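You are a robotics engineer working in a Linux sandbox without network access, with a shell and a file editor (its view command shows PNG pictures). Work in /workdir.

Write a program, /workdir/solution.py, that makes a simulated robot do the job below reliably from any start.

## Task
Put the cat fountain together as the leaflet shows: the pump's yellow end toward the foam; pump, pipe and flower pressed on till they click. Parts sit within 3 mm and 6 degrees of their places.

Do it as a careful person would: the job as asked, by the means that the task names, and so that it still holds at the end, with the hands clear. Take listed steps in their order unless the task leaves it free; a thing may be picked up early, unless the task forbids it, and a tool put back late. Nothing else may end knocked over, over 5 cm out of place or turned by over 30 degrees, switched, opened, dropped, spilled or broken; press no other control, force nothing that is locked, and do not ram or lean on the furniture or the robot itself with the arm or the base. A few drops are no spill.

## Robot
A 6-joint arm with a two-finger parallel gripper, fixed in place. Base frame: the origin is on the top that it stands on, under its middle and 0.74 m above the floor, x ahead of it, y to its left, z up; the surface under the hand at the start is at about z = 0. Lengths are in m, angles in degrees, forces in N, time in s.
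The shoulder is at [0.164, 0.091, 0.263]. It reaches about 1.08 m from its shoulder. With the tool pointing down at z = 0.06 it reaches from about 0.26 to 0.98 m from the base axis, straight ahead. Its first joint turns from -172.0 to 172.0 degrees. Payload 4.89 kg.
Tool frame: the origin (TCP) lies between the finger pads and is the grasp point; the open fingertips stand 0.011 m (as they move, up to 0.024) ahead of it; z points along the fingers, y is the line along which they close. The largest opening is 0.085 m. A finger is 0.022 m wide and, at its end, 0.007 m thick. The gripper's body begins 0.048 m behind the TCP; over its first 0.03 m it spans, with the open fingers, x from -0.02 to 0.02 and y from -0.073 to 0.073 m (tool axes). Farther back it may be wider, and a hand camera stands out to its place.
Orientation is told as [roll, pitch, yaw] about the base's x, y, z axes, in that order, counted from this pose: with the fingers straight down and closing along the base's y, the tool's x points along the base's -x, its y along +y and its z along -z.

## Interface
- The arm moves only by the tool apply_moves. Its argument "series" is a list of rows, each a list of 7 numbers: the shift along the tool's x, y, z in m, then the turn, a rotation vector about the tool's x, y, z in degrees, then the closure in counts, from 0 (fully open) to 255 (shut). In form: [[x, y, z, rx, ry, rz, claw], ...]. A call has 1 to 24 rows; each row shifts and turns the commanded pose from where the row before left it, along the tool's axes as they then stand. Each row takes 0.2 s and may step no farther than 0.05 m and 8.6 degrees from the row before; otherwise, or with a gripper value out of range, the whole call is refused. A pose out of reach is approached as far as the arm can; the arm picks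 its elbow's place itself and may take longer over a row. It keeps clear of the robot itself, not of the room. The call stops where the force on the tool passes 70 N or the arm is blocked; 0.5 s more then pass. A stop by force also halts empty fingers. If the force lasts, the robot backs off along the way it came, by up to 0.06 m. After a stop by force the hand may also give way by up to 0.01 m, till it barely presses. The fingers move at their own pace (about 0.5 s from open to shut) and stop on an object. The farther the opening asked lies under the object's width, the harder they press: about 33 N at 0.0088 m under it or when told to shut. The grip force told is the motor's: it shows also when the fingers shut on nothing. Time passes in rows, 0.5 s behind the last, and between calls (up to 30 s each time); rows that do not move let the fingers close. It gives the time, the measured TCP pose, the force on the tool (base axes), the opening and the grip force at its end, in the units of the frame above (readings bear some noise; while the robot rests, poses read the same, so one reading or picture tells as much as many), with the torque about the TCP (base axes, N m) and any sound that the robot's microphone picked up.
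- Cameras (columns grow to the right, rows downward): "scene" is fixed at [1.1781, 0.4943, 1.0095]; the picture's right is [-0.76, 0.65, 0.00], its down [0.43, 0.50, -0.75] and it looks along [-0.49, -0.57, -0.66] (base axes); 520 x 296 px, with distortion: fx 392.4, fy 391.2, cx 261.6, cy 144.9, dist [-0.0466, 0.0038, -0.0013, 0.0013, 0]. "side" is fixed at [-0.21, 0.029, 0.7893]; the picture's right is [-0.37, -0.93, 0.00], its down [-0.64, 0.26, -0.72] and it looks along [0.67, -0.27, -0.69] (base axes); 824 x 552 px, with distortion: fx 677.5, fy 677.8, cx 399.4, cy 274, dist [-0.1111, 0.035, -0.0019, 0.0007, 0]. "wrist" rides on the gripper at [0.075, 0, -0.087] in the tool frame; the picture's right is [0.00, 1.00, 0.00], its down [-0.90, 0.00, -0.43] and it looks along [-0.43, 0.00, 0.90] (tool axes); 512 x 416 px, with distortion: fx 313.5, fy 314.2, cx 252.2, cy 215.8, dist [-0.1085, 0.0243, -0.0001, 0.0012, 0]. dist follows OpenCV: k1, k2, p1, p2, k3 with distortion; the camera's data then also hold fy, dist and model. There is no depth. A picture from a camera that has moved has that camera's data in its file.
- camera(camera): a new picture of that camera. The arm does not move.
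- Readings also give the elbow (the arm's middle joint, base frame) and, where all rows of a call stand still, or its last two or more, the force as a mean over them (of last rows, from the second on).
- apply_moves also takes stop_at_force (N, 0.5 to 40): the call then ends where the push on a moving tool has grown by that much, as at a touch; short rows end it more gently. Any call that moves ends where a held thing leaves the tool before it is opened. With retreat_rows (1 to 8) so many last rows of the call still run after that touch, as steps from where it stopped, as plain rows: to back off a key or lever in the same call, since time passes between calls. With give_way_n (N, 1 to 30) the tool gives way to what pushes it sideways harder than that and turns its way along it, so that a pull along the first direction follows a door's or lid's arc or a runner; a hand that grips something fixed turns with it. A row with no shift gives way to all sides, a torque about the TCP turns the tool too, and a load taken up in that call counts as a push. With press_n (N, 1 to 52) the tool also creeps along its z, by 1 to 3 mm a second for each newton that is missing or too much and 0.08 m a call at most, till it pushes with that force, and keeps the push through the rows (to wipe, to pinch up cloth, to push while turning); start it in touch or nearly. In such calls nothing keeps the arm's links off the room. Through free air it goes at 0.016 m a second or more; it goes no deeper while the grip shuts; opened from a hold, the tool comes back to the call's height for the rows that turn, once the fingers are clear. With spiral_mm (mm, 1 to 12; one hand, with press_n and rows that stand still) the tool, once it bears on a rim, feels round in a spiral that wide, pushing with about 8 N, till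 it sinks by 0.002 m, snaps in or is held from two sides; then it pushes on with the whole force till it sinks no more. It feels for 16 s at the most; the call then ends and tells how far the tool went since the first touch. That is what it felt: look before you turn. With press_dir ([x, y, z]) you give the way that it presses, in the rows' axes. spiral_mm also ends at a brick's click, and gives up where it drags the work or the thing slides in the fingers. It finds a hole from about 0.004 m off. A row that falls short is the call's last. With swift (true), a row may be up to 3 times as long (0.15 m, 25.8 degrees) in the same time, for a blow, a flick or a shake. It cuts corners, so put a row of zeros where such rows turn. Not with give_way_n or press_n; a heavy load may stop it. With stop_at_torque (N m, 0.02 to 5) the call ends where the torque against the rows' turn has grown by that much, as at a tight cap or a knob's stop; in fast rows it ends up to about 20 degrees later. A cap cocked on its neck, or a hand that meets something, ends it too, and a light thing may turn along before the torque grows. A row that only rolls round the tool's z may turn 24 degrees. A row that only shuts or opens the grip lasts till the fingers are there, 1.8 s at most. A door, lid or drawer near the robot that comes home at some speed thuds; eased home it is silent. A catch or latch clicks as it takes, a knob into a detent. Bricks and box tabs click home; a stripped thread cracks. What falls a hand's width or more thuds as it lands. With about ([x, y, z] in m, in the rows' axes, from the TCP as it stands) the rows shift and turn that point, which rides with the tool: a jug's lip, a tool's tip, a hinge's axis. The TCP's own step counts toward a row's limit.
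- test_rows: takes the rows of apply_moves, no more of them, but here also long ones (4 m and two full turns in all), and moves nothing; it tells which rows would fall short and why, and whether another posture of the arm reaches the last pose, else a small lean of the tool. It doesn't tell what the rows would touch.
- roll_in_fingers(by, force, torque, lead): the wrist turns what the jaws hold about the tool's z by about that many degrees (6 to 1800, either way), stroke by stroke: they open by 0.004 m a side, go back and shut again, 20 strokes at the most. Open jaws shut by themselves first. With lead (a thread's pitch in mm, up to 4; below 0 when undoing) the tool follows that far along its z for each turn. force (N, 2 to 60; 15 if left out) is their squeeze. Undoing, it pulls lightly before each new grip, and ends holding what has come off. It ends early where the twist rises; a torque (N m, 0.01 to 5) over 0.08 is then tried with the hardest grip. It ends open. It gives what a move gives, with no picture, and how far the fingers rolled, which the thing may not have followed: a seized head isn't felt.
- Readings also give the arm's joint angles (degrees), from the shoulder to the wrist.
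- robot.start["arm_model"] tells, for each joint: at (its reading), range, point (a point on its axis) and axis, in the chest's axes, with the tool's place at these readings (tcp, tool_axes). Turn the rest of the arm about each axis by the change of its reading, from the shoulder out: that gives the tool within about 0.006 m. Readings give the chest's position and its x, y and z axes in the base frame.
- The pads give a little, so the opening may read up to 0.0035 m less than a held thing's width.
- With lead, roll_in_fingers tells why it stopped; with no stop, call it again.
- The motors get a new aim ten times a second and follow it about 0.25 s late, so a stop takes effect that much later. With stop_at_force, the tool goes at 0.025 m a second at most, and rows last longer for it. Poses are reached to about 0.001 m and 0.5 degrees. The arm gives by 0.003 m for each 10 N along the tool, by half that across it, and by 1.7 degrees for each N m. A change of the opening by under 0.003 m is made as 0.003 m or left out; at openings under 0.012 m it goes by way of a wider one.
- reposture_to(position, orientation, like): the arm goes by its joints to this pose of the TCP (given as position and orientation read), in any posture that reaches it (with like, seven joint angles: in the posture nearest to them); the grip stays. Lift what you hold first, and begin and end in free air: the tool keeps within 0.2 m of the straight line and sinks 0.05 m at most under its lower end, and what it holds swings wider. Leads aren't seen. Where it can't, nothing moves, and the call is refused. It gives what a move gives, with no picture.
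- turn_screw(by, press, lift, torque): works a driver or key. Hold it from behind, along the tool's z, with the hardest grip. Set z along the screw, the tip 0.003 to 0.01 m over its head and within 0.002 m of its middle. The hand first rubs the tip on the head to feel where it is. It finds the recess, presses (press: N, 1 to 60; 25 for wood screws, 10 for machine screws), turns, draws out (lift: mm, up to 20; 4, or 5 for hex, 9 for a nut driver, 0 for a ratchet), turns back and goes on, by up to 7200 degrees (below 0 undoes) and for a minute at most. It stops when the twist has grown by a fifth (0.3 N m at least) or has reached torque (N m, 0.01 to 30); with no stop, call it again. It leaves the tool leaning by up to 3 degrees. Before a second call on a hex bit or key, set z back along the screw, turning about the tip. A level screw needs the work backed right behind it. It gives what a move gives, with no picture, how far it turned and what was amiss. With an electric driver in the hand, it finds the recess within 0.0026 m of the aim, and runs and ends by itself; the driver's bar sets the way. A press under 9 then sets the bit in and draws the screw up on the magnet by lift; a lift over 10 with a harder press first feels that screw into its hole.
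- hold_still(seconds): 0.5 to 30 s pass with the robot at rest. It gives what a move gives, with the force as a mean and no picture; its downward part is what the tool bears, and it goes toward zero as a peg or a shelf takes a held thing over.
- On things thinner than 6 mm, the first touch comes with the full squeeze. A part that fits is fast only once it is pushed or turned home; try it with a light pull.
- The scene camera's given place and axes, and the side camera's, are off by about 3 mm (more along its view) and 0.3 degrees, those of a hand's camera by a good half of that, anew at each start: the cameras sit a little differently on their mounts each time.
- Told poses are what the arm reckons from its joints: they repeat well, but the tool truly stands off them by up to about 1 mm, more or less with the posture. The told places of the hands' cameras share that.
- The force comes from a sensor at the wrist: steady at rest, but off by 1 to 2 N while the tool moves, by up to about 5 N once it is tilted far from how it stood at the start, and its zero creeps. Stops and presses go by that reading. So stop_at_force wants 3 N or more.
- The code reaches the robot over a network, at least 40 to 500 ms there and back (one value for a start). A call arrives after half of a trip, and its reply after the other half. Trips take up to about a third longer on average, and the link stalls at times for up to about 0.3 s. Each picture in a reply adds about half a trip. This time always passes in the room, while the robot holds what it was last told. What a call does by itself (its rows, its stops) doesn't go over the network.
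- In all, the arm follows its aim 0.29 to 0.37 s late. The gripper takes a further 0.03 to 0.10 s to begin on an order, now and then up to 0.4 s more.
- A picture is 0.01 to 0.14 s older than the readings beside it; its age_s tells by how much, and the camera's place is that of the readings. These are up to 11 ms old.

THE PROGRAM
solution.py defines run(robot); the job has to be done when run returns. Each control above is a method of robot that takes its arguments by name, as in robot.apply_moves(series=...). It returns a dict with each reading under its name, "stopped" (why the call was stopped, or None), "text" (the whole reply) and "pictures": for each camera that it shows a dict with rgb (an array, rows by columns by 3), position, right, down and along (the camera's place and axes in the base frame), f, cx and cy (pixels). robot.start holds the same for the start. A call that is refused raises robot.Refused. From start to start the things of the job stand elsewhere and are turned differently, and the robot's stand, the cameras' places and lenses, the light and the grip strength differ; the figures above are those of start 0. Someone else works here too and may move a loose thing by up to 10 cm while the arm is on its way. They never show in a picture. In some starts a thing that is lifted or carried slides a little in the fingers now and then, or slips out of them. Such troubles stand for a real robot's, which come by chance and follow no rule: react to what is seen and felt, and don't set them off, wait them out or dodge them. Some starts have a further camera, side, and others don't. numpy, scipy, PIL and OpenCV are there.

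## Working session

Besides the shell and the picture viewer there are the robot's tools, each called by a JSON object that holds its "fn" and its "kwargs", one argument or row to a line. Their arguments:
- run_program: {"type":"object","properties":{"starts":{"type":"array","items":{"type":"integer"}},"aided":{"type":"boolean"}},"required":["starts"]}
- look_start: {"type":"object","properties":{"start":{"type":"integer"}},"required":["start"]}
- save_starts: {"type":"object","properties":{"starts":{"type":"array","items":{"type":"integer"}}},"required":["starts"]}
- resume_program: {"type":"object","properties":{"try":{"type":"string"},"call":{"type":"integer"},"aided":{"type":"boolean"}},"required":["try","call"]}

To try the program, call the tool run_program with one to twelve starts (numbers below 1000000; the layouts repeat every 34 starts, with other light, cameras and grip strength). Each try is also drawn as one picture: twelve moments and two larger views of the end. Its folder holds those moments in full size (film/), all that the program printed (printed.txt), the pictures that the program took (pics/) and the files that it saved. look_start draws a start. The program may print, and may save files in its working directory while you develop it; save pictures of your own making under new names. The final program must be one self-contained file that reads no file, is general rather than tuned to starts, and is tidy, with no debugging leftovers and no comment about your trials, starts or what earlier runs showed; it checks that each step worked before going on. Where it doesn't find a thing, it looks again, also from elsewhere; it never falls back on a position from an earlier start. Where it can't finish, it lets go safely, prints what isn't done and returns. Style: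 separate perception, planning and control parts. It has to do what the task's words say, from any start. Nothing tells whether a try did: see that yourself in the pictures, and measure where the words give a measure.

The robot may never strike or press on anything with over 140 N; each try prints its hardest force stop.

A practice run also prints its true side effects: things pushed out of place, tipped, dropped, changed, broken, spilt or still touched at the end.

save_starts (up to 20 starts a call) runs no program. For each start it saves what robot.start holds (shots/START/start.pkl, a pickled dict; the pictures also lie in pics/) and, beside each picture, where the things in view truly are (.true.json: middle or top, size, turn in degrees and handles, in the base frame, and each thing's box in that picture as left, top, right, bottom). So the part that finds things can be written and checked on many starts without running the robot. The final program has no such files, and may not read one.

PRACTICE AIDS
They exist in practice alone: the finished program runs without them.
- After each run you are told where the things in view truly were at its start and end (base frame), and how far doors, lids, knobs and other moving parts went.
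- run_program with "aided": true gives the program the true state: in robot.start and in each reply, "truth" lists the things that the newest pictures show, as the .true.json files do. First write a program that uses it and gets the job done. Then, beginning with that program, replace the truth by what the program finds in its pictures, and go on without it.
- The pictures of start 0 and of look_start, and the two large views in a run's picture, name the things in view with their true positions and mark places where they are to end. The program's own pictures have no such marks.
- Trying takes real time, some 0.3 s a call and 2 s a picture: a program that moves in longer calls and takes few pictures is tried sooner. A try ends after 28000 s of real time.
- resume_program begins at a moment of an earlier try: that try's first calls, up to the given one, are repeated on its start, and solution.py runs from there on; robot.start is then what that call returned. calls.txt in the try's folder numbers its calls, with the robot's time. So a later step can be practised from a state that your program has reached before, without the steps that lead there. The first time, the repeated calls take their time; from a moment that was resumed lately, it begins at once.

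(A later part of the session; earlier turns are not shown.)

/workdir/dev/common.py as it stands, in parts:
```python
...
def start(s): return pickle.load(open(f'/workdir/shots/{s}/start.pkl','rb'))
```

View /workdir/dev/sheet0.png

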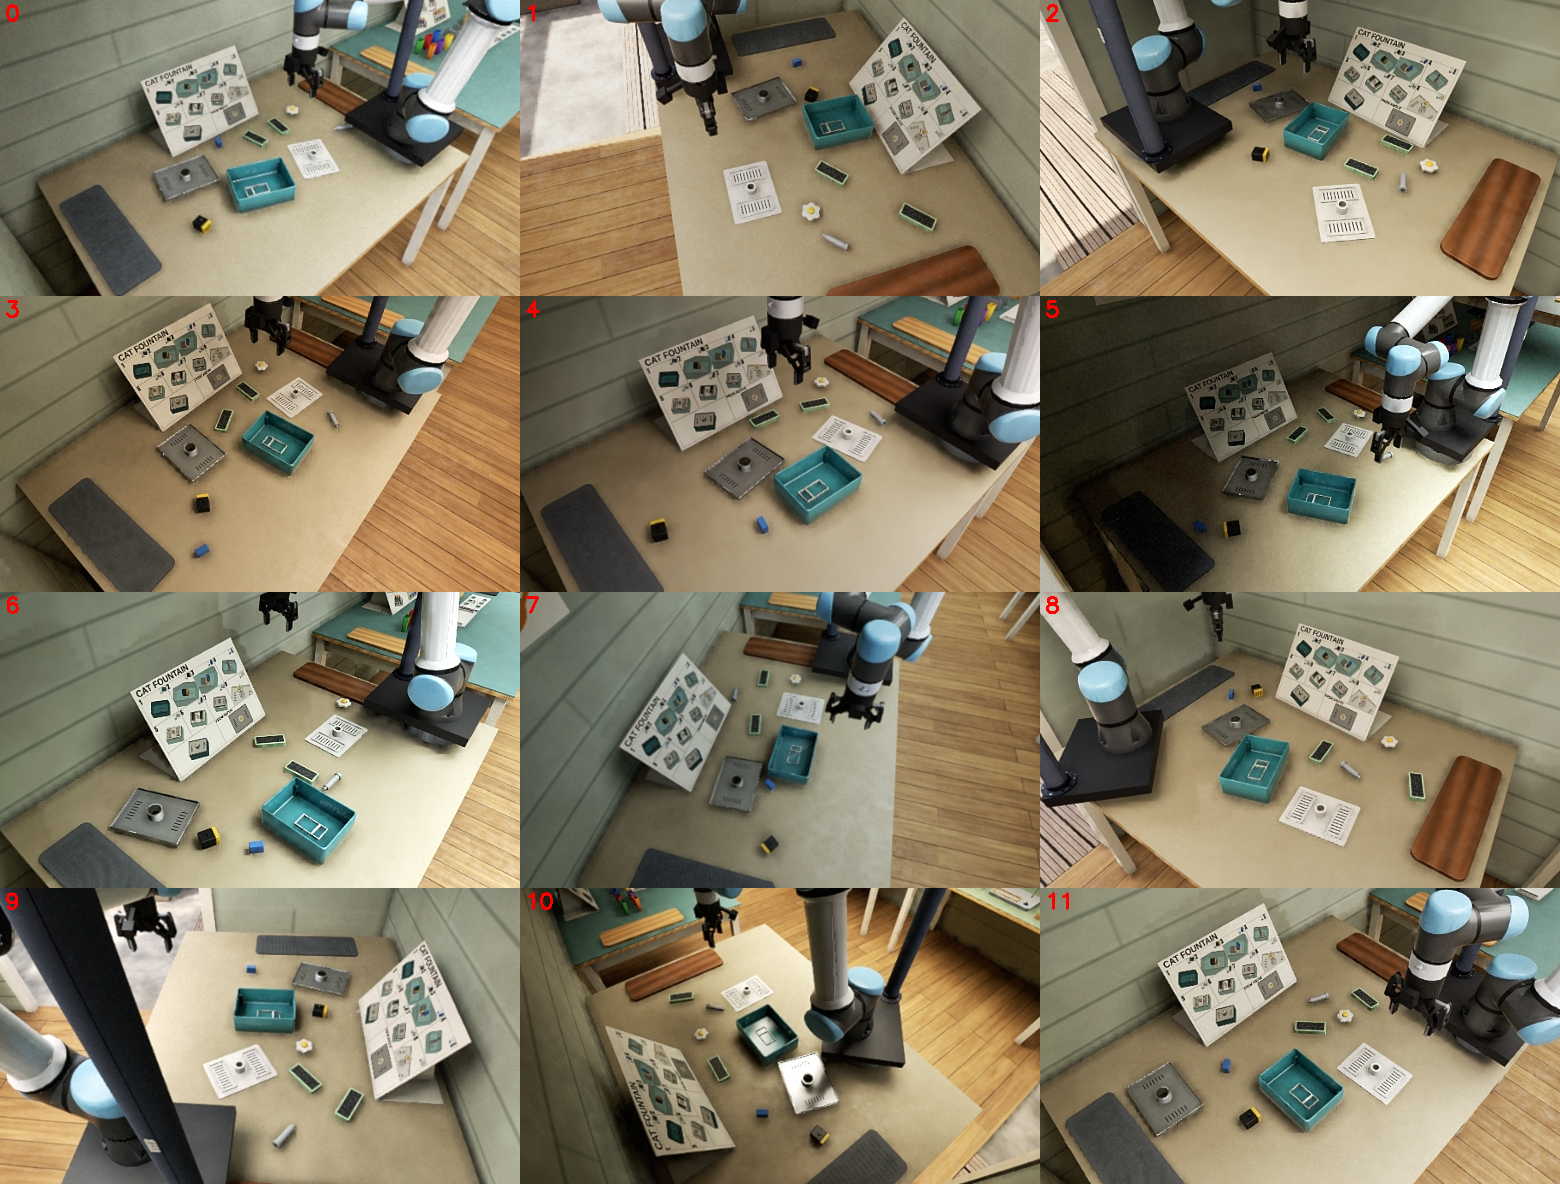

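View /workdir/dev/sheet1.png

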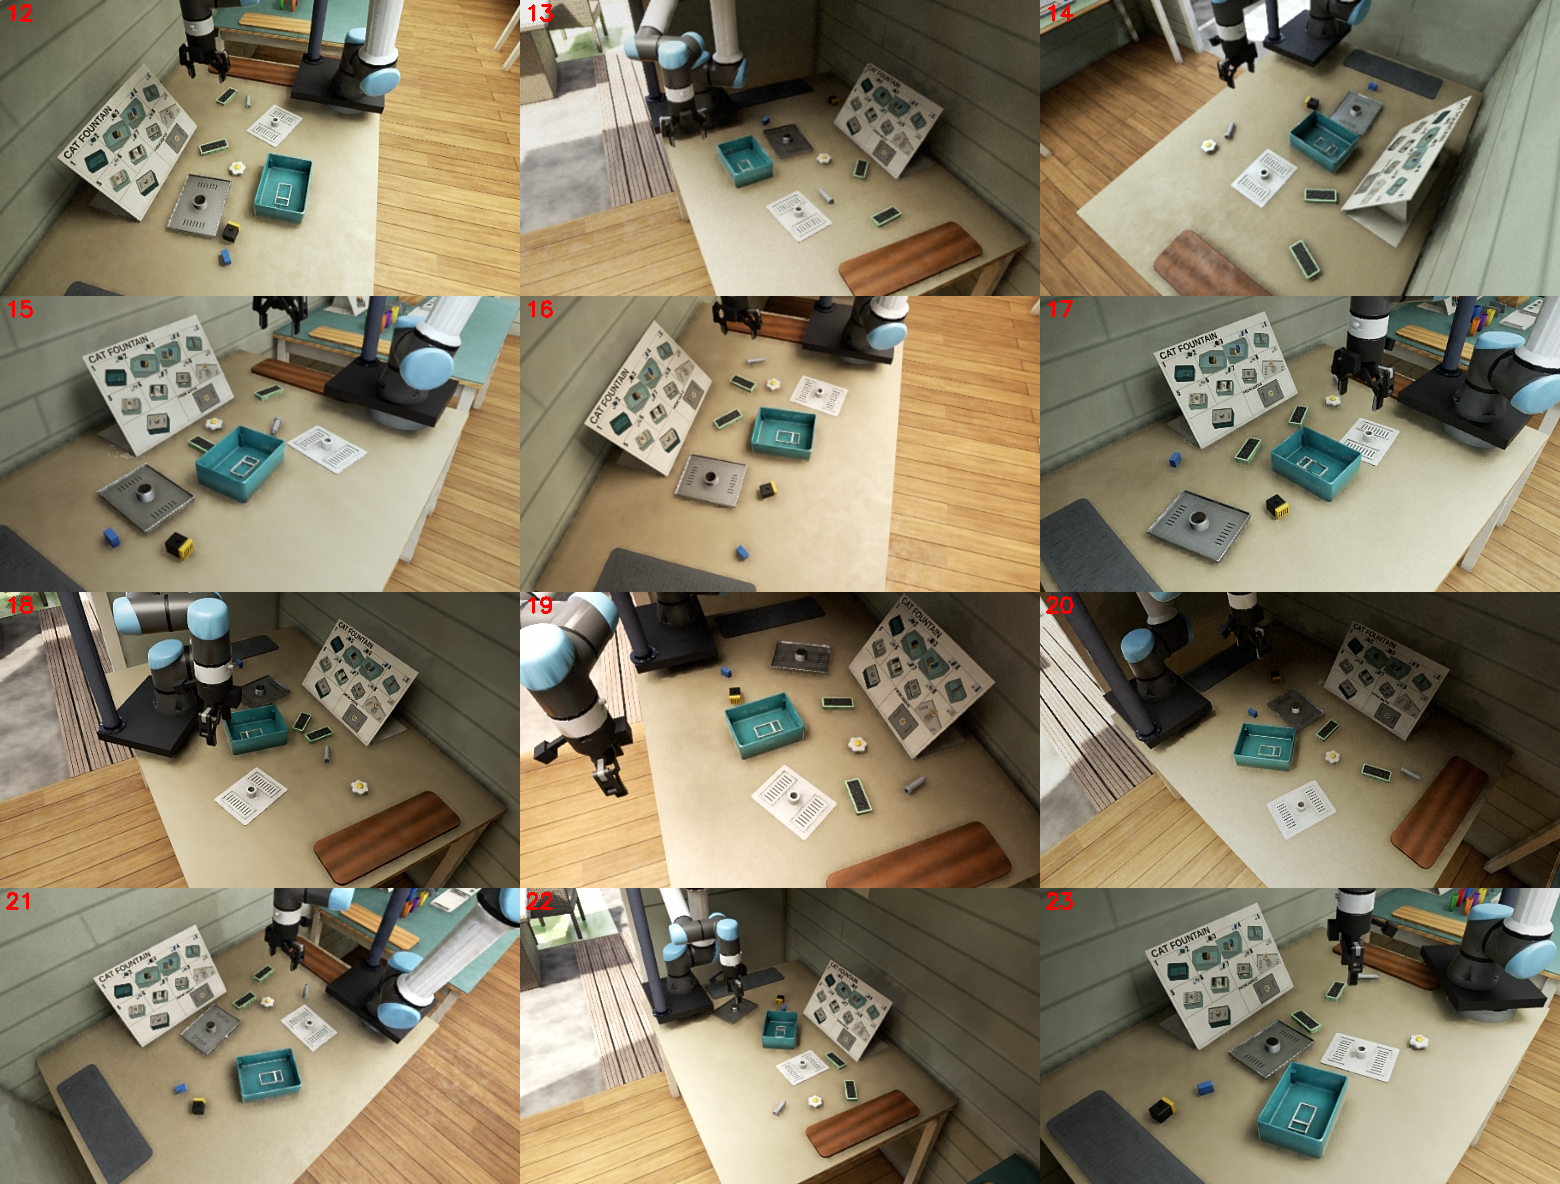

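View /workdir/dev/sheet2.png

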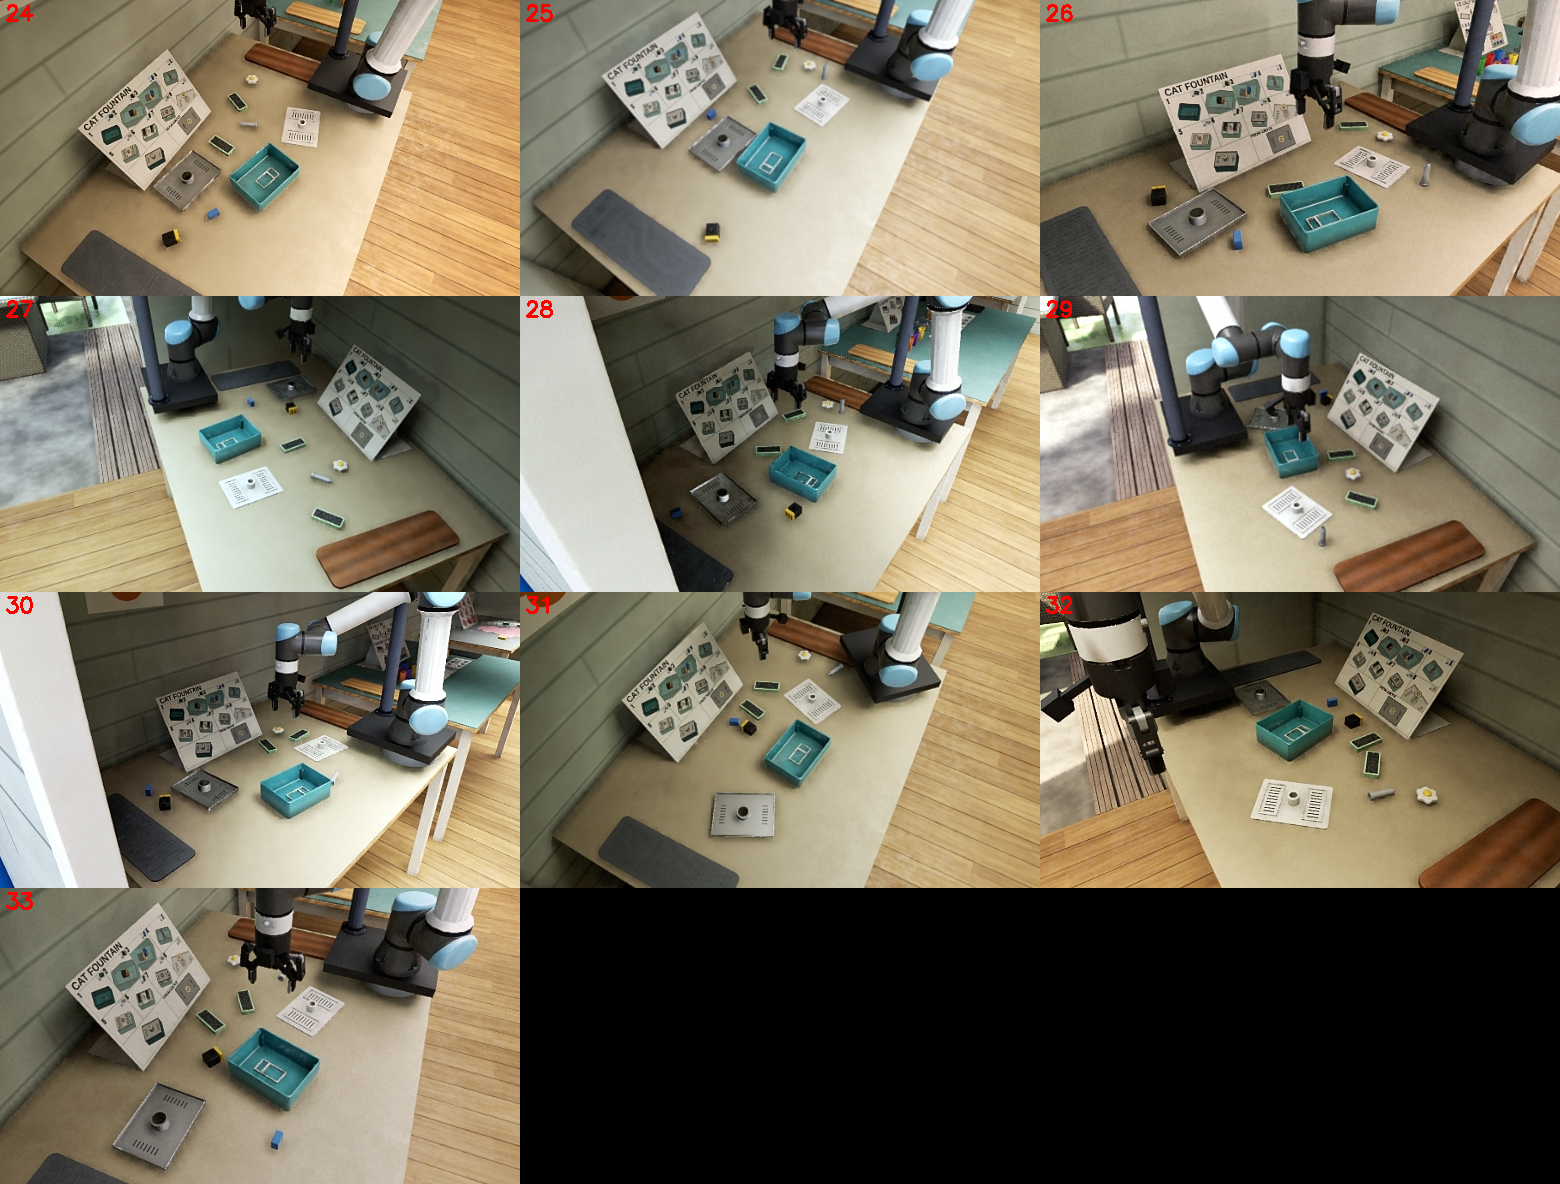

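```bash
cd /workdir; cat > dev/explore_lib.py <<'E'
import numpy as np, pickle, cv2
from scipy.spatial.transform import Rotation as Rot
R0=np.diag([-1.,1.,-1.])
CAM_P=np.array([0.075,0,-0.087]); CAM_Z=np.array([-0.428,0,0.904])
def Rof(o): return Rot.from_euler('xyz',o,degrees=True).as_matrix()@R0
def Rdown(yaw,out=0.0):
    return Rot.from_euler('z',yaw,degrees=True).as_matrix()@Rot.from_euler('y',-out,degrees=True).as_matrix()@R0
class Arm:
    def __init__(s,robot):
        s.r=robot; s.last=robot.start; s.claw=0; s.n=0
    @property
    def p(s): return np.array(s.last['position'],float)
    @property
    def R(s): return Rof(s.last['orientation'])
    def rows(s,p,R,step=0.045,turn=8.0):
        p0,Ra=s.p,s.R
        rv=Rot.from_matrix(Ra.T@R).as_rotvec()
        n=int(max(1,np.ceil(np.linalg.norm(p-p0)/step),np.ceil(np.degrees(np.linalg.norm(rv))/turn)))
        rows=[];Rc=Ra
        for i in range(n):
            rows.append([*(Rc.T@(p-p0)/n),*np.degrees(rv/n),s.claw]); Rc=Rc@Rot.from_rotvec(rv/n).as_matrix()
        return [[float(x) for x in r] for r in rows]
    def go(s,p,R,step=0.045,**kw):
        rows=s.rows(np.array(p,float),R,step)
        for i in range(0,len(rows),24):
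            s.last=s.r.apply_moves(series=rows[i:i+24],**kw)
            if s.last['stopped']: break
        print('go',np.round(p,4),'->',s.last['position'],s.last['orientation'],s.last['stopped'],s.last['contact_force'],s.last['joint angles'],list(s.last.get('pictures',{})),s.last['time_s'])
        return s.last
    def grip(s,claw):
        s.claw=claw; s.last=s.r.apply_moves(series=[[0,0,0,0,0,0,claw]]); print('grip',claw,s.last['grip_width'],s.last['finger_force']); return s.last
    def shot(s,name,cam='wrist'):
        d=s.r.camera(camera=cam); 
        pickle.dump(d,open(name+'.pkl','wb')); cv2.imwrite(name+'.png',d['pictures'][cam]['rgb'][:,:,::-1]); return d
    def view(s,target,dist,yaw,out):
        R=Rdown(yaw,out); c=np.array(target)-dist*(R@CAM_Z)
        return s.go(c-R@CAM_P,R)
E
cat dev/explore_lib.py > solution.py; cat >> solution.py <<'E'
def run(robot):
    a=Arm(robot)
    T={t['name']:t for t in robot.start['truth']}
    print(robot.start['truth'])
    a.go([0.5,-0.35,0.33],Rdown(-90,20))
    a.view([0.514,-0.60,0.14],0.36,-90,33); d=a.shot('leaf_all'); print(d.keys()); print(d['text'])
    i=0
    for z,y in ((0.21,-0.64),(0.12,-0.585)):
        for x in ((0.64,0.514,0.39) if z>0.2 else (0.39,0.514,0.64)):
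            a.view([x,y,z],0.18,-90,25); a.shot(f'leaf{i}'); i+=1
    print(a.last['text'])
    a.go([0.5,-0.35,0.3],Rdown(-90,0))
    for name,dist in (('fountain bowl',0.2),('drinking dish',0.19),('fountain pump',0.15),('foam strainer',0.15),('carbon filter',0.15),('flower spout',0.15),('filter holder',0.19),('riser pipe',0.15)):
        t=T[name]; c=np.array(t['centre'])
        az=np.degrees(np.arctan2(c[1],c[0]))
        a.go([a.p[0],a.p[1],0.2],a.R)
        a.go([c[0],c[1],0.2],Rdown(az,0))
        a.view(c,dist,az,0); a.shot(name.split()[1]+'_a')
        a.view(c,dist+0.03,az,-25); a.shot(name.split()[1]+'_b')
    a.go([a.p[0],a.p[1],0.25],a.R)
E
```

```text
(no output)
```

{"fn": "run_program", "kwargs": {
  "starts": [3],
  "aided": true
}}

```text
start 3: the program ran to its end; ended at 69 s after 65 calls; force stops 0; side effects: none; picture: runs/004_start3/film.png
truly, at the start (base frame, m): fountain bowl middle [0.519, -0.172, 0.035], turned -86.0 degrees; foam strainer middle [0.937, -0.117, 0.014], turned 71.0 degrees; filter holder middle [0.277, -0.268, 0.015], turned 171.0 degrees; carbon filter middle [0.378, -0.43, 0.008], turned 172.0 degrees; carbon filter middle [0.549, -0.396, 0.008], turned 116.0 degrees; drinking dish middle [0.722, -0.39, 0.017], turned 86.0 degrees; fountain pump middle [0.834, -0.216, 0.02], turned -132.0 degrees; riser pipe middle [0.291, -0.082, 0.011], turned 55.0 degrees; flower spout middle [0.229, -0.48, 0.014], turned -79.0 degrees; leaflet middle [0.514, -0.624, 0.133], turned 178.0 degrees
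truly, at the end (base frame, m): fountain bowl middle [0.519, -0.172, 0.035], turned -86.0 degrees; foam strainer middle [0.937, -0.117, 0.014], turned 71.0 degrees; filter holder middle [0.277, -0.268, 0.015], turned 171.0 degrees; carbon filter middle [0.378, -0.43, 0.008], turned 172.0 degrees; carbon filter middle [0.549, -0.396, 0.008], turned 116.0 degrees; drinking dish middle [0.722, -0.39, 0.017], turned 86.0 degrees; fountain pump middle [0.834, -0.216, 0.02], turned -132.0 degrees; riser pipe middle [0.291, -0.082, 0.011], turned 55.0 degrees; flower spout middle [0.229, -0.48, 0.014], turned -79.0 degrees
None [0.5, -0.5, 0.5] [-15.9, 82.5, 0.0, 1.2, 78.3, 91.0, -8.7] [] 43.0
go [ 0.549 -0.396  0.2  ] -> [0.5473, -0.3954, 0.1987] [0.4, 0.1, -35.7] None [0.3, -0.2, -0.3] [-51.5, 25.1, 0.0, 96.7, 121.6, 89.7, -15.8] [] 46.2
go [ 0.5578 -0.4023  0.0566] -> [0.5579, -0.402, 0.0565] [-0.4, 0.2, -36.1] None [-0.1, -0.2, -0.3] [-50.8, 39.0, 0.0, 99.7, 138.7, 90.4, -14.7] [] 47.7
go [ 0.5735 -0.4136  0.0775] -> [0.5731, -0.4143, 0.0787] [0.0, 24.9, -35.7] None [0.6, -2.0, 0.4] [-48.6, 49.2, 0.0, 71.7, 96.6, 95.4, -11.8] [] 49.2
go [ 0.5731 -0.4143  0.2   ] -> [0.573, -0.4141, 0.2004] [0.0, 24.7, -35.7] None [0.6, -1.9, 0.7] [-48.6, 41.8, 0.0, 65.7, 83.4, 95.4, -11.8] [] 50.6
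go [ 0.229 -0.48   0.2  ] -> [0.229, -0.4797, 0.1996] [0.5, 0.0, -64.6] None [0.8, 0.1, 0.3] [-86.1, 10.9, 0.0, 116.6, 127.2, 89.5, -21.5] [] 52.8
go [ 0.2337 -0.4897  0.0626] -> [0.2326, -0.4905, 0.0628] [-0.2, 0.2, -64.5] None [0.5, -0.3, -0.1] [-85.5, 27.8, 0.0, 120.6, 148.3, 90.2, -20.9] [] 54.2
go [ 0.242  -0.5072  0.0835] -> [0.2422, -0.5066, 0.0838] [-0.2, 25.0, -64.4] None [0.7, -1.0, -0.5] [-81.3, 35.4, 0.0, 97.2, 108.6, 97.3, -15.4] [] 55.8
go [ 0.2422 -0.5066  0.2   ] -> [0.242, -0.5066, 0.1995] [-0.3, 25.0, -64.4] None [0.4, -1.7, 0.0] [-81.3, 26.3, 0.0, 91.7, 94.1, 97.3, -15.4] [] 57.1
go [ 0.277 -0.268  0.2  ] -> [0.2777, -0.2678, 0.1996] [0.0, 0.0, -44.3] None [0.4, -0.8, -0.2] [-73.8, -12.9, 0.0, 139.9, 127.0, 90.0, -29.5] [] 59.2
go [ 0.2725 -0.2636  0.0998] -> [0.2726, -0.2644, 0.1003] [0.1, -0.1, -43.8] None [0.2, -0.1, -0.1] [-74.6, 3.4, 0.0, 148.2, 151.6, 89.9, -30.7] [] 60.4
go [ 0.2985 -0.2888  0.1245] -> [0.2987, -0.2889, 0.1242] [0.0, 25.1, -44.2] None [0.5, -2.2, 0.1] [-65.4, 14.2, 0.0, 123.9, 114.4, 98.8, -19.4] [] 62.0
go [ 0.2987 -0.2889  0.2   ] -> [0.2991, -0.2889, 0.2005] [0.0, 24.9, -44.2] None [0.8, -2.1, 0.5] [-65.4, 6.1, 0.0, 119.1, 101.8, 98.8, -19.4] [] 63.1
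go [ 0.291 -0.082  0.2  ] -> [0.29, -0.0812, 0.1997] [-0.3, -0.1, -15.7] None [0.2, -0.4, -0.2] [-52.5, -36.5, 0.0, 151.1, 114.9, 90.2, -36.8] [] 64.7
go [ 0.3014 -0.0849  0.0596] -> [0.2959, -0.0828, 0.1244] [0.0, 0.1, -15.8] None [0.2, -0.1, -0.1] [-51.6, -20.1, 0.0, 159.0, 138.8, 90.1, -35.8] [] 66.0
go [ 0.32   -0.0902  0.0805] -> [0.3204, -0.0902, 0.0807] [0.3, 25.2, -15.7] None [0.5, -1.7, 0.9] [-39.1, 9.7, 0.0, 141.2, 127.5, 99.5, -21.4] [] 67.5
go [ 0.3204 -0.0902  0.25  ] -> [0.3206, -0.0898, 0.2498] [0.3, 24.7, -15.7] None [0.5, -1.5, 0.0] [-39.2, -12.7, 0.0, 128.3, 92.5, 99.3, -21.5] [] 69.1
```

```bash
cd /workdir; ls runs/004_start3 runs/004_start3/pics | head -80; head -c 7000 runs/004_start3/printed.txt; cd runs/004_start3; python3 -c "
import cv2,numpy as np
r=[cv2.imread(f'leaf{i}.png') for i in range(6)]
cv2.imwrite('/workdir/dev/a.png',np.vstack([np.hstack(r[:3]),np.hstack(r[3:][::-1])])[::1])
cv2.imwrite('/workdir/dev/b.png',cv2.resize(cv2.imread('leaf_all.png'),None,fx=2.5,fy=2.5,interpolation=cv2.INTER_CUBIC))
"
```

```text
runs/004_start3:
bowl_a.pkl
bowl_a.png
bowl_b.pkl
bowl_b.png
calls.txt
dish_a.pkl
dish_a.png
dish_b.pkl
dish_b.png
film
film.png
filter_a.pkl
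filter_a.png
filter_b.pkl
filter_b.png
holder_a.pkl
holder_a.png
holder_b.pkl
holder_b.png
leaf0.pkl
leaf0.png
leaf1.pkl
leaf1.png
leaf2.pkl
leaf2.png
leaf3.pkl
leaf3.png
leaf4.pkl
leaf4.png
leaf5.pkl
leaf5.png
leaf_all.pkl
leaf_all.png
pics
pipe_a.pkl
pipe_a.png
pipe_b.pkl
pipe_b.png
printed.txt
pump_a.pkl
pump_a.png
pump_b.pkl
pump_b.png
solution.py
spout_a.pkl
spout_a.png
spout_b.pkl
spout_b.png
strainer_a.pkl
strainer_a.png
strainer_b.pkl
strainer_b.png

runs/004_start3/pics:
000_scene.json
000_scene.png
000_side.json
000_side.png
000_wrist.json
000_wrist.png
003_wrist.json
003_wrist.png
006_wrist.json
006_wrist.png
008_wrist.json
008_wrist.png
010_wrist.json
010_wrist.png
012_wrist.json
012_wrist.png
015_wrist.json
015_wrist.png
017_wrist.json
017_wrist.png
023_wrist.json
023_wrist.png
026_wrist.json
026_wrist.png
031_wrist.json
[{'name': 'fountain bowl', 'centre': [0.519, -0.172, 0.035], 'size': [0.2, 0.15, 0.07], 'yaw': -86.0, 'tilt': 0, 'foot_top_z': [0.0, 0.07]}, {'name': 'foam strainer', 'centre': [0.937, -0.117, 0.014], 'size': [0.018, 0.036, 0.028], 'yaw': 71.0, 'tilt': 0, 'foot_top_z': [0.0, 0.028]}, {'name': 'filter holder', 'centre': [0.277, -0.268, 0.015], 'size': [0.188, 0.138, 0.03], 'yaw': 171.0, 'tilt': 0, 'foot_top_z': [0.0, 0.03]}, {'name': 'carbon filter', 'centre': [0.378, -0.43, 0.008], 'size': [0.042, 0.1, 0.016], 'yaw': 172.0, 'tilt': 0, 'foot_top_z': [0.0, 0.016]}, {'name': 'carbon filter', 'centre': [0.549, -0.396, 0.008], 'size': [0.042, 0.1, 0.016], 'yaw': 116.0, 'tilt': 0, 'foot_top_z': [0.0, 0.016]}, {'name': 'drinking dish', 'centre': [0.722, -0.39, 0.017], 'size': [0.2, 0.15, 0.034], 'yaw': 86.0, 'tilt': 0, 'foot_top_z': [0.0, 0.034]}, {'name': 'fountain pump', 'centre': [0.834, -0.216, 0.02], 'size': [0.048, 0.036, 0.04], 'yaw': -132.0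, 'tilt': 0, 'foot_top_z': [0.0, 0.04]}, {'name': 'riser pipe', 'centre': [0.291, -0.082, 0.011], 'size': [0.024, 0.024, 0.075], 'yaw': 55.0, 'tilt': 93, 'foot_top_z': [-0.003, 0.024]}, {'name': 'flower spout', 'centre': [0.229, -0.48, 0.014], 'size': [0.054, 0.054, 0.028], 'yaw': -79.0, 'tilt': 0, 'foot_top_z': [0.0, 0.028]}, {'name': 'leaflet', 'centre': [0.514, -0.624, 0.133], 'size': [0.42, 0.193, 0.265], 'yaw': 178.0, 'tilt': 0, 'foot_top_z': [0.0, 0.265]}]
go [ 0.5  -0.35  0.33] -> [0.4998, -0.3492, 0.3301] [-0.1, -19.8, -89.9] None [0.5, 0.4, 0.0] [-46.4, 5.4, 0.0, 107.7, 127.7, 103.6, 41.8] [] 3.1
go [ 0.514  -0.4038  0.2969] -> [0.5134, -0.4045, 0.2974] [-0.1, -32.9, -89.8] None [0.0, 1.2, -0.1] [-45.7, 13.0, 0.0, 110.9, 148.8, 112.2, 39.1] [] 4.1
dict_keys(['stopped', 'text', 'taken', 'truth', 'pictures'])
taken
go [ 0.64   -0.6062  0.2778] -> [0.6397, -0.6069, 0.2787] [0.0, -25.2, -90.3] None [0.3, 0.9, 0.1] [-51.0, 42.5, 0.0, 64.2, 126.7, 105.6, 36.5] [] 6.2
go [ 0.514  -0.6062  0.2778] -> [0.5144, -0.606, 0.2773] [0.3, -25.2, -90.0] None [0.1, 0.5, 0.3] [-59.4, 30.8, 0.0, 84.8, 137.8, 102.2, 28.1] [] 7.8
go [ 0.39   -0.6062  0.2778] -> [0.3897, -0.6061, 0.2779] [0.2, -24.9, -89.9] None [0.4, 1.2, -0.5] [-69.7, 21.9, 0.0, 98.9, 144.3, 98.2, 18.4] [] 9.1
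go [ 0.39   -0.5512  0.1878] -> [0.3893, -0.5514, 0.1882] [0.0, -25.0, -89.9] None [0.4, 0.8, -0.2] [-67.7, 24.5, 0.0, 111.5, 159.4, 99.2, 20.3] [] 10.4
go [ 0.514  -0.5512  0.1878] -> [0.5142, -0.552, 0.1873] [-0.4, -25.1, -90.2] None [0.3, 0.5, 0.1] [-56.7, 32.9, 0.0, 96.7, 150.7, 103.9, 31.1] [] 12.6
go [ 0.64   -0.5512  0.1878] -> [0.64, -0.551, 0.1879] [-0.1, -24.8, -89.9] None [-0.2, 0.8, 0.2] [-48.3, 43.0, 0.0, 77.6, 139.5, 106.3, 38.9] [] 13.9
time_s: 13.9
position: [0.64, -0.551, 0.1879]
orientation: [-0.1, -24.8, -89.9]
contact_force: [-0.2, 0.8, 0.2]
ft_torque: [-0.08, -0.02, 0.01]
grip_width: 0.0853
finger_force: 0.1
joint angles: [-48.3, 43.0, 0.0, 77.6, 139.5, 106.3, 38.9]
elbow: [0.258, -0.2111, 0.574]
joints allow a turn about the tool's z of: [130.0, -210.0]
chest position: [0.0001, 0.0001, 0.2631]
chest axes: [[1.0, 0.0001, 0.0], [-0.0001, 1.0, 0.0], [0.0, 0.0, 1.0]]
go [ 0.5  -0.35  0.3 ] -> [0.5009, -0.3502, 0.299] [0.1, -0.1, -89.8] None [0.7, 0.1, -0.5] [-52.3, 10.8, 0.0, 100.1, 111.1, 90.0, 37.5] [] 16.7
go [ 0.5009 -0.3502  0.2   ] -> [0.5003, -0.3497, 0.2006] [0.1, -0.1, -89.8] None [0.3, -0.1, -0.2] [-52.3, 17.2, 0.0, 108.1, 125.5, 90.0, 37.5] [] 18.0
go [ 0.519 -0.172  0.2  ] -> [0.5196, -0.1718, 0.1999] [0.0, -0.4, -18.3] None [0.5, -0.6, -0.5] [-36.4, 8.4, 0.0, 119.7, 128.5, 89.9, -18.1] [] 20.4
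go [ 0.5089 -0.1687  0.1288] -> [0.5082, -0.169, 0.1289] [0.0, 0.4, -18.4] None [0.6, 0.0, 0.5] [-36.8, 15.2, 0.0, 125.1, 140.0, 90.2, -18.4] [] 21.4
go [ 0.5473 -0.1814  0.1545] -> [0.5472, -0.1809, 0.1544] [0.1, 24.8, -18.4] None [0.9, -2.3, 0.9] [-32.5, 27.3, 0.0, 97.9, 101.0, 95.8, -12.8] [] 23.0
go [ 0.5472 -0.1809  0.2   ] -> [0.5473, -0.1813, 0.2] [0.1, 24.7, -18.5] None [1.0, -1.9, 0.7] [-32.6, 23.9, 0.0, 95.1, 95.0, 95.7, -12.9] [] 24.1
go [ 0.722 -0.39   0.2  ] -> [0.7224, -0.3886, 0.1992] [0.0, 0.3, -28.2] None [0.3, 0.2, 0.0] [-40.4, 42.8, 0.0, 67.1, 109.6, 90.1, -12.2] [] 27.0
go [ 0.7164 -0.387   0.1018] -> [0.7162, -0.3875, 0.1021] [-0.2, 0.0, -28.7] None [-0.1, 0.0, 0.0] [-40.6, 47.9, 0.0, 73.4, 121.4, 90.2, -11.9] [] 28.2
go [ 0.7483 -0.4042  0.1265] -> [0.7482, -0.4054, 0.1264] [0.1, 24.7, -28.2] None [0.9, -2.0, 0.9] [-38.8, 73.2, 0.0, 16.5, 65.4, 94.3, -9.7] [] 30.6
go [ 0.7482 -0.4054  0.2   ] -> [0.7468, -0.4039, 0.1867] [0.2, 24.5, -28.1] None [0.7, -2.0, 0.5] [-38.8, 76.2, 0.0, 1.6, 53.6, 94.3, -9.8] [] 31.9
go [ 0.834 -0.216  0.2  ] -> [0.8342, -0.2153, 0.2] [0.1, 0.2, -14.7] None [0.6, -0.3, 0.0] [-25.2, 47.9, 0.0, 57.6, 105.3, 89.9, -10.5] [] 33.8
go [ 0.8445 -0.2187  0.0686] -> [0.844, -0.2194, 0.068] [-0.1, -0.1, -14.3] None [0.6, -0.1, 0.1] [-25.1, 57.1, 0.0, 61.0, 118.2, 90.1, -10.8] [] 35.1
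go [ 0.8632 -0.2236  0.0895] -> [0.8597, -0.223, 0.0862] [-0.2, 20.7, -14.5] None [0.8, -1.8, 0.9] [-23.8, 82.4, 0.0, 3.4, 65.4, 93.5, -8.8] [] 36.6
go [ 0.8597 -0.223   0.2   ] -> [0.8577, -0.2228, 0.1149] [-0.2, 20.5, -14.5] None [0.6, -1.7, 0.4] [-23.9, 81.5, 0.0, 1.2, 62.4, 93.5, -8.8] [] 37.6
go [ 0.937 -0.117  0.2  ] -> [0.9374, -0.1167, 0.1998] [0.1, 0.2, -7.0] None [1.0, 0.0, -0.7] [-16.3, 64.5, 0.0, 26.1, 90.4, 90.0, -9.3] [] 39.2
go [ 0.9477 -0.1183  0.0626] -> [0.9478, -0.1188, 0.0635] [0.1, -0.3, -7.6] None [0.3, 0.1, 0.2] [-16.3, 71.6, 0.0, 32.0, 103.8, 89.8, -8.7] [] 40.7
go [ 0.9669 -0.1207  0.0835] -> [0.9517, -0.1188, 0.0675] [0.1, 5.8, -7.1] None [0.4, -0.6, 0.2] [-15.9, 84.6, 0.0, 3.1, 82.0, 90.8, -8.8] [] 41.9
go [ 0.9517 -0.1188  0.2   ] -> [0.9496, -0.1184, 0.1116] [-0.2, 5.5, -7.1] None [0.5, -0.5, 0.5] [-15.9, 82.5, 0.0, 1.2, 78.3, 91.0, -8.7] [] 43.0
go [ 0.549 -0.396  0.2  ] -> [0.5473, -0.3954, 0.1987] [0.4, 0.1, -35.7] None [0.3, -0.2, -0.3] [-51.5, 25.1, 0.0, 96.7, 121.6, 89.7, -15.8] [] 46.2
go [ 0.5578 -0.4023  0.0566] -> [0.5579, -0.402, 0.0565] [-0.4, 0.2, -36.1] None [-0.1, -0.2, -0.3] [-50.8, 39.0, 0.0, 99.7, 138.7, 90.4, -14.7] [] 47.7
go [ 0.5735 -0.4136  0.0775] -> [0.5731, -0.4143, 0.0787] [0.0, 24.9, -35.7] None [0.6, -2.0, 0.4] [-48.6, 49.2, 0.0, 71.7, 96.6, 95.4, -11.8] [] 49.2
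go [ 0.5731 -0.4143  0.2   ] -> [0.573, -0.4141, 0.2004] [0.0, 24.7, -35.7] None [0.6, -1.9, 0.7] [-48.6, 41.8, 0.0, 65.7, 83.4, 95.4, -11.8] [] 50.6
go [ 0.229 -0.48   0.2  ] -> [0.229, -0.4797, 0.1996] [0.5, 0.0, -64.6] None [0.8, 0.1, 0.3] [-86.1, 10.9, 0.0, 116.6, 127.2, 89.5, -21.5] [] 52.8
go [ 0.2337 -0.4897  0.0626] -> [0.2326, -0.4905, 0.0628] [-0.2, 0.2, -64.5] None [0.5, -0.3, -0.1] [-85.5, 27.8, 0.0, 120.6, 148.3, 90.2, -20.9] [] 54.2
go [ 0.242  -0.5072  0.0835] -> [0.2422, -0.5066, 0.0838] [-0.2, 25.0, -64.4] None [0.7, -1.0, -0.5] [-81.3, 35.4, 0.0, 97.2, 108.6, 97.3, -15.4] [] 55.8
go [ 0.2422 -0.5066  0.2   ] -> [0.242, -0.5066, 0.1995] [-0.3, 25.0, -64.4] None [0.4, -1.7, 0.0] [-81.3, 26.3, 0.0, 91.7,
```

View /workdir/dev/b.png

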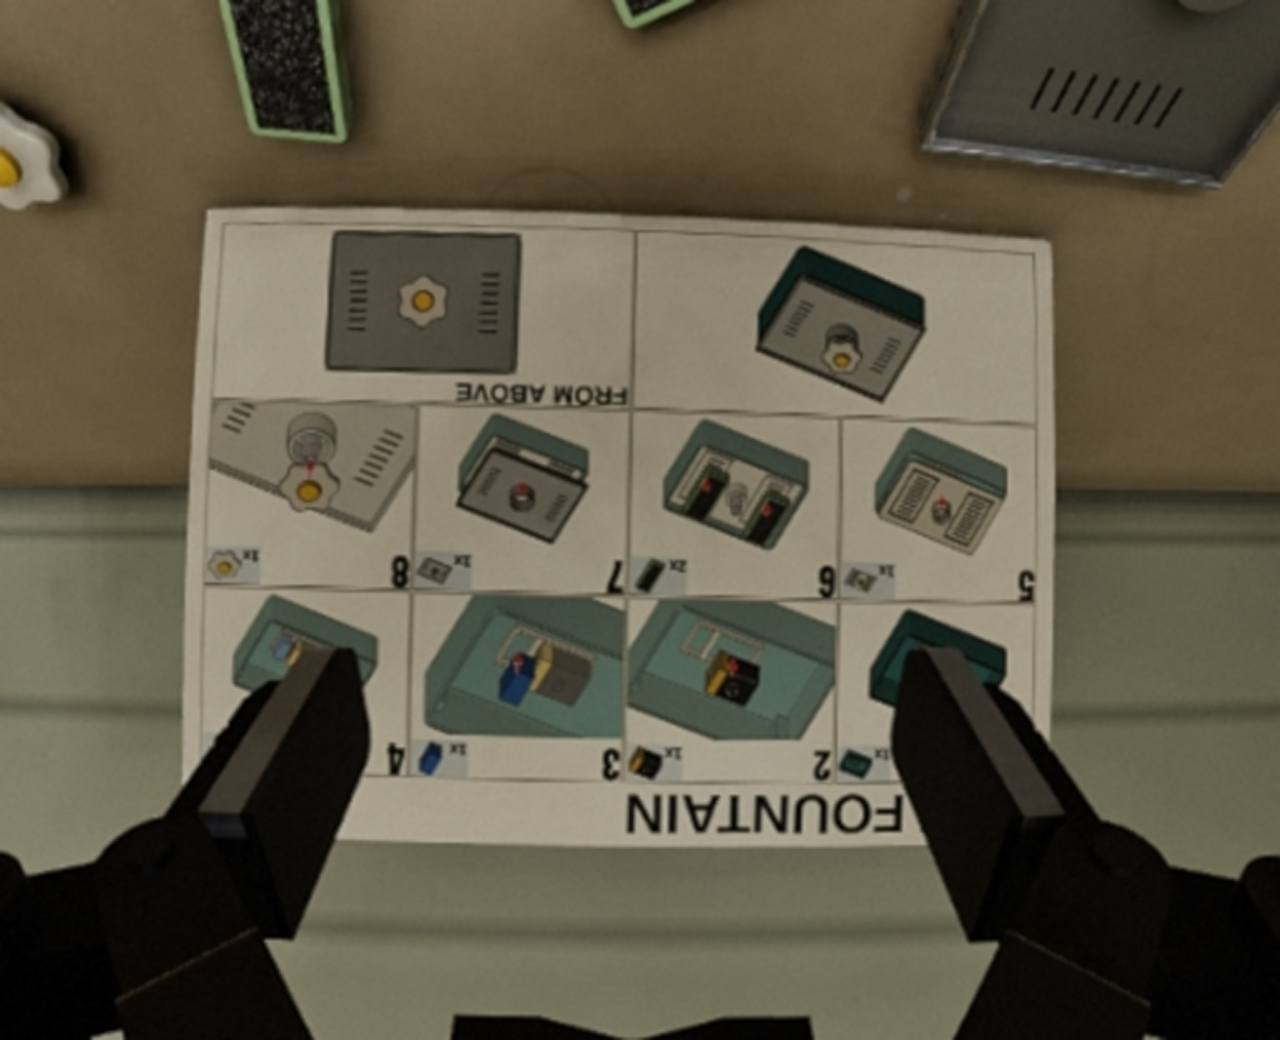

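View /workdir/dev/a.png

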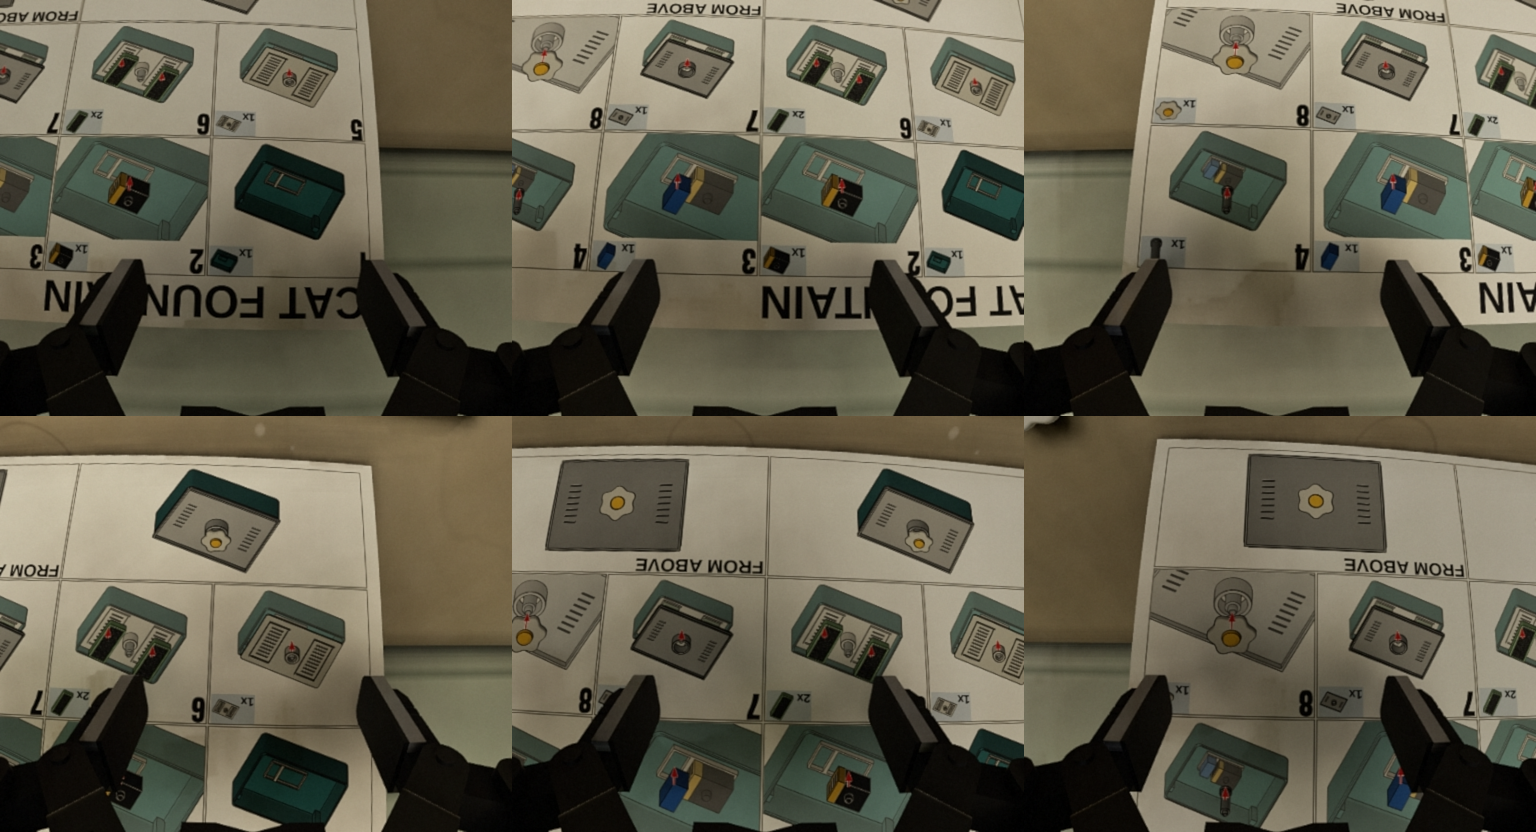

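```bash
cd /workdir/runs/004_start3; python3 -c "
import cv2,numpy as np
def g(n,box=None,f=3):
    im=cv2.imread(n+'.png')
    if box: im=im[box[1]:box[3],box[0]:box[2]]
    im=np.clip(255*(im/255.)**0.7,0,255).astype(np.uint8)
    return cv2.resize(im,None,fx=f,fy=f,interpolation=cv2.INTER_CUBIC)
cv2.imwrite('/workdir/dev/a.png',np.vstack([g('leaf2',(110,0,470,280),4)[::-1,::-1]]))
cv2.imwrite('/workdir/dev/b.png',np.vstack([np.hstack([g(n+'_a',None,1.5),g(n+'_b',None,1.5)]) for n in ('bowl','dish')]))
cv2.imwrite('/workdir/dev/c.png',np.vstack([np.hstack([g(n+'_a',None,1.5),g(n+'_b',None,1.5)]) for n in ('holder','filter')]))
B=(156,126,356,306)
cv2.imwrite('/workdir/dev/d.png',np.vstack([np.hstack([g(n+s,B,2) for n in ('pump','strainer','spout','pipe')]) for s in ('_a','_b')]))
"
```

```text
(no output)
```

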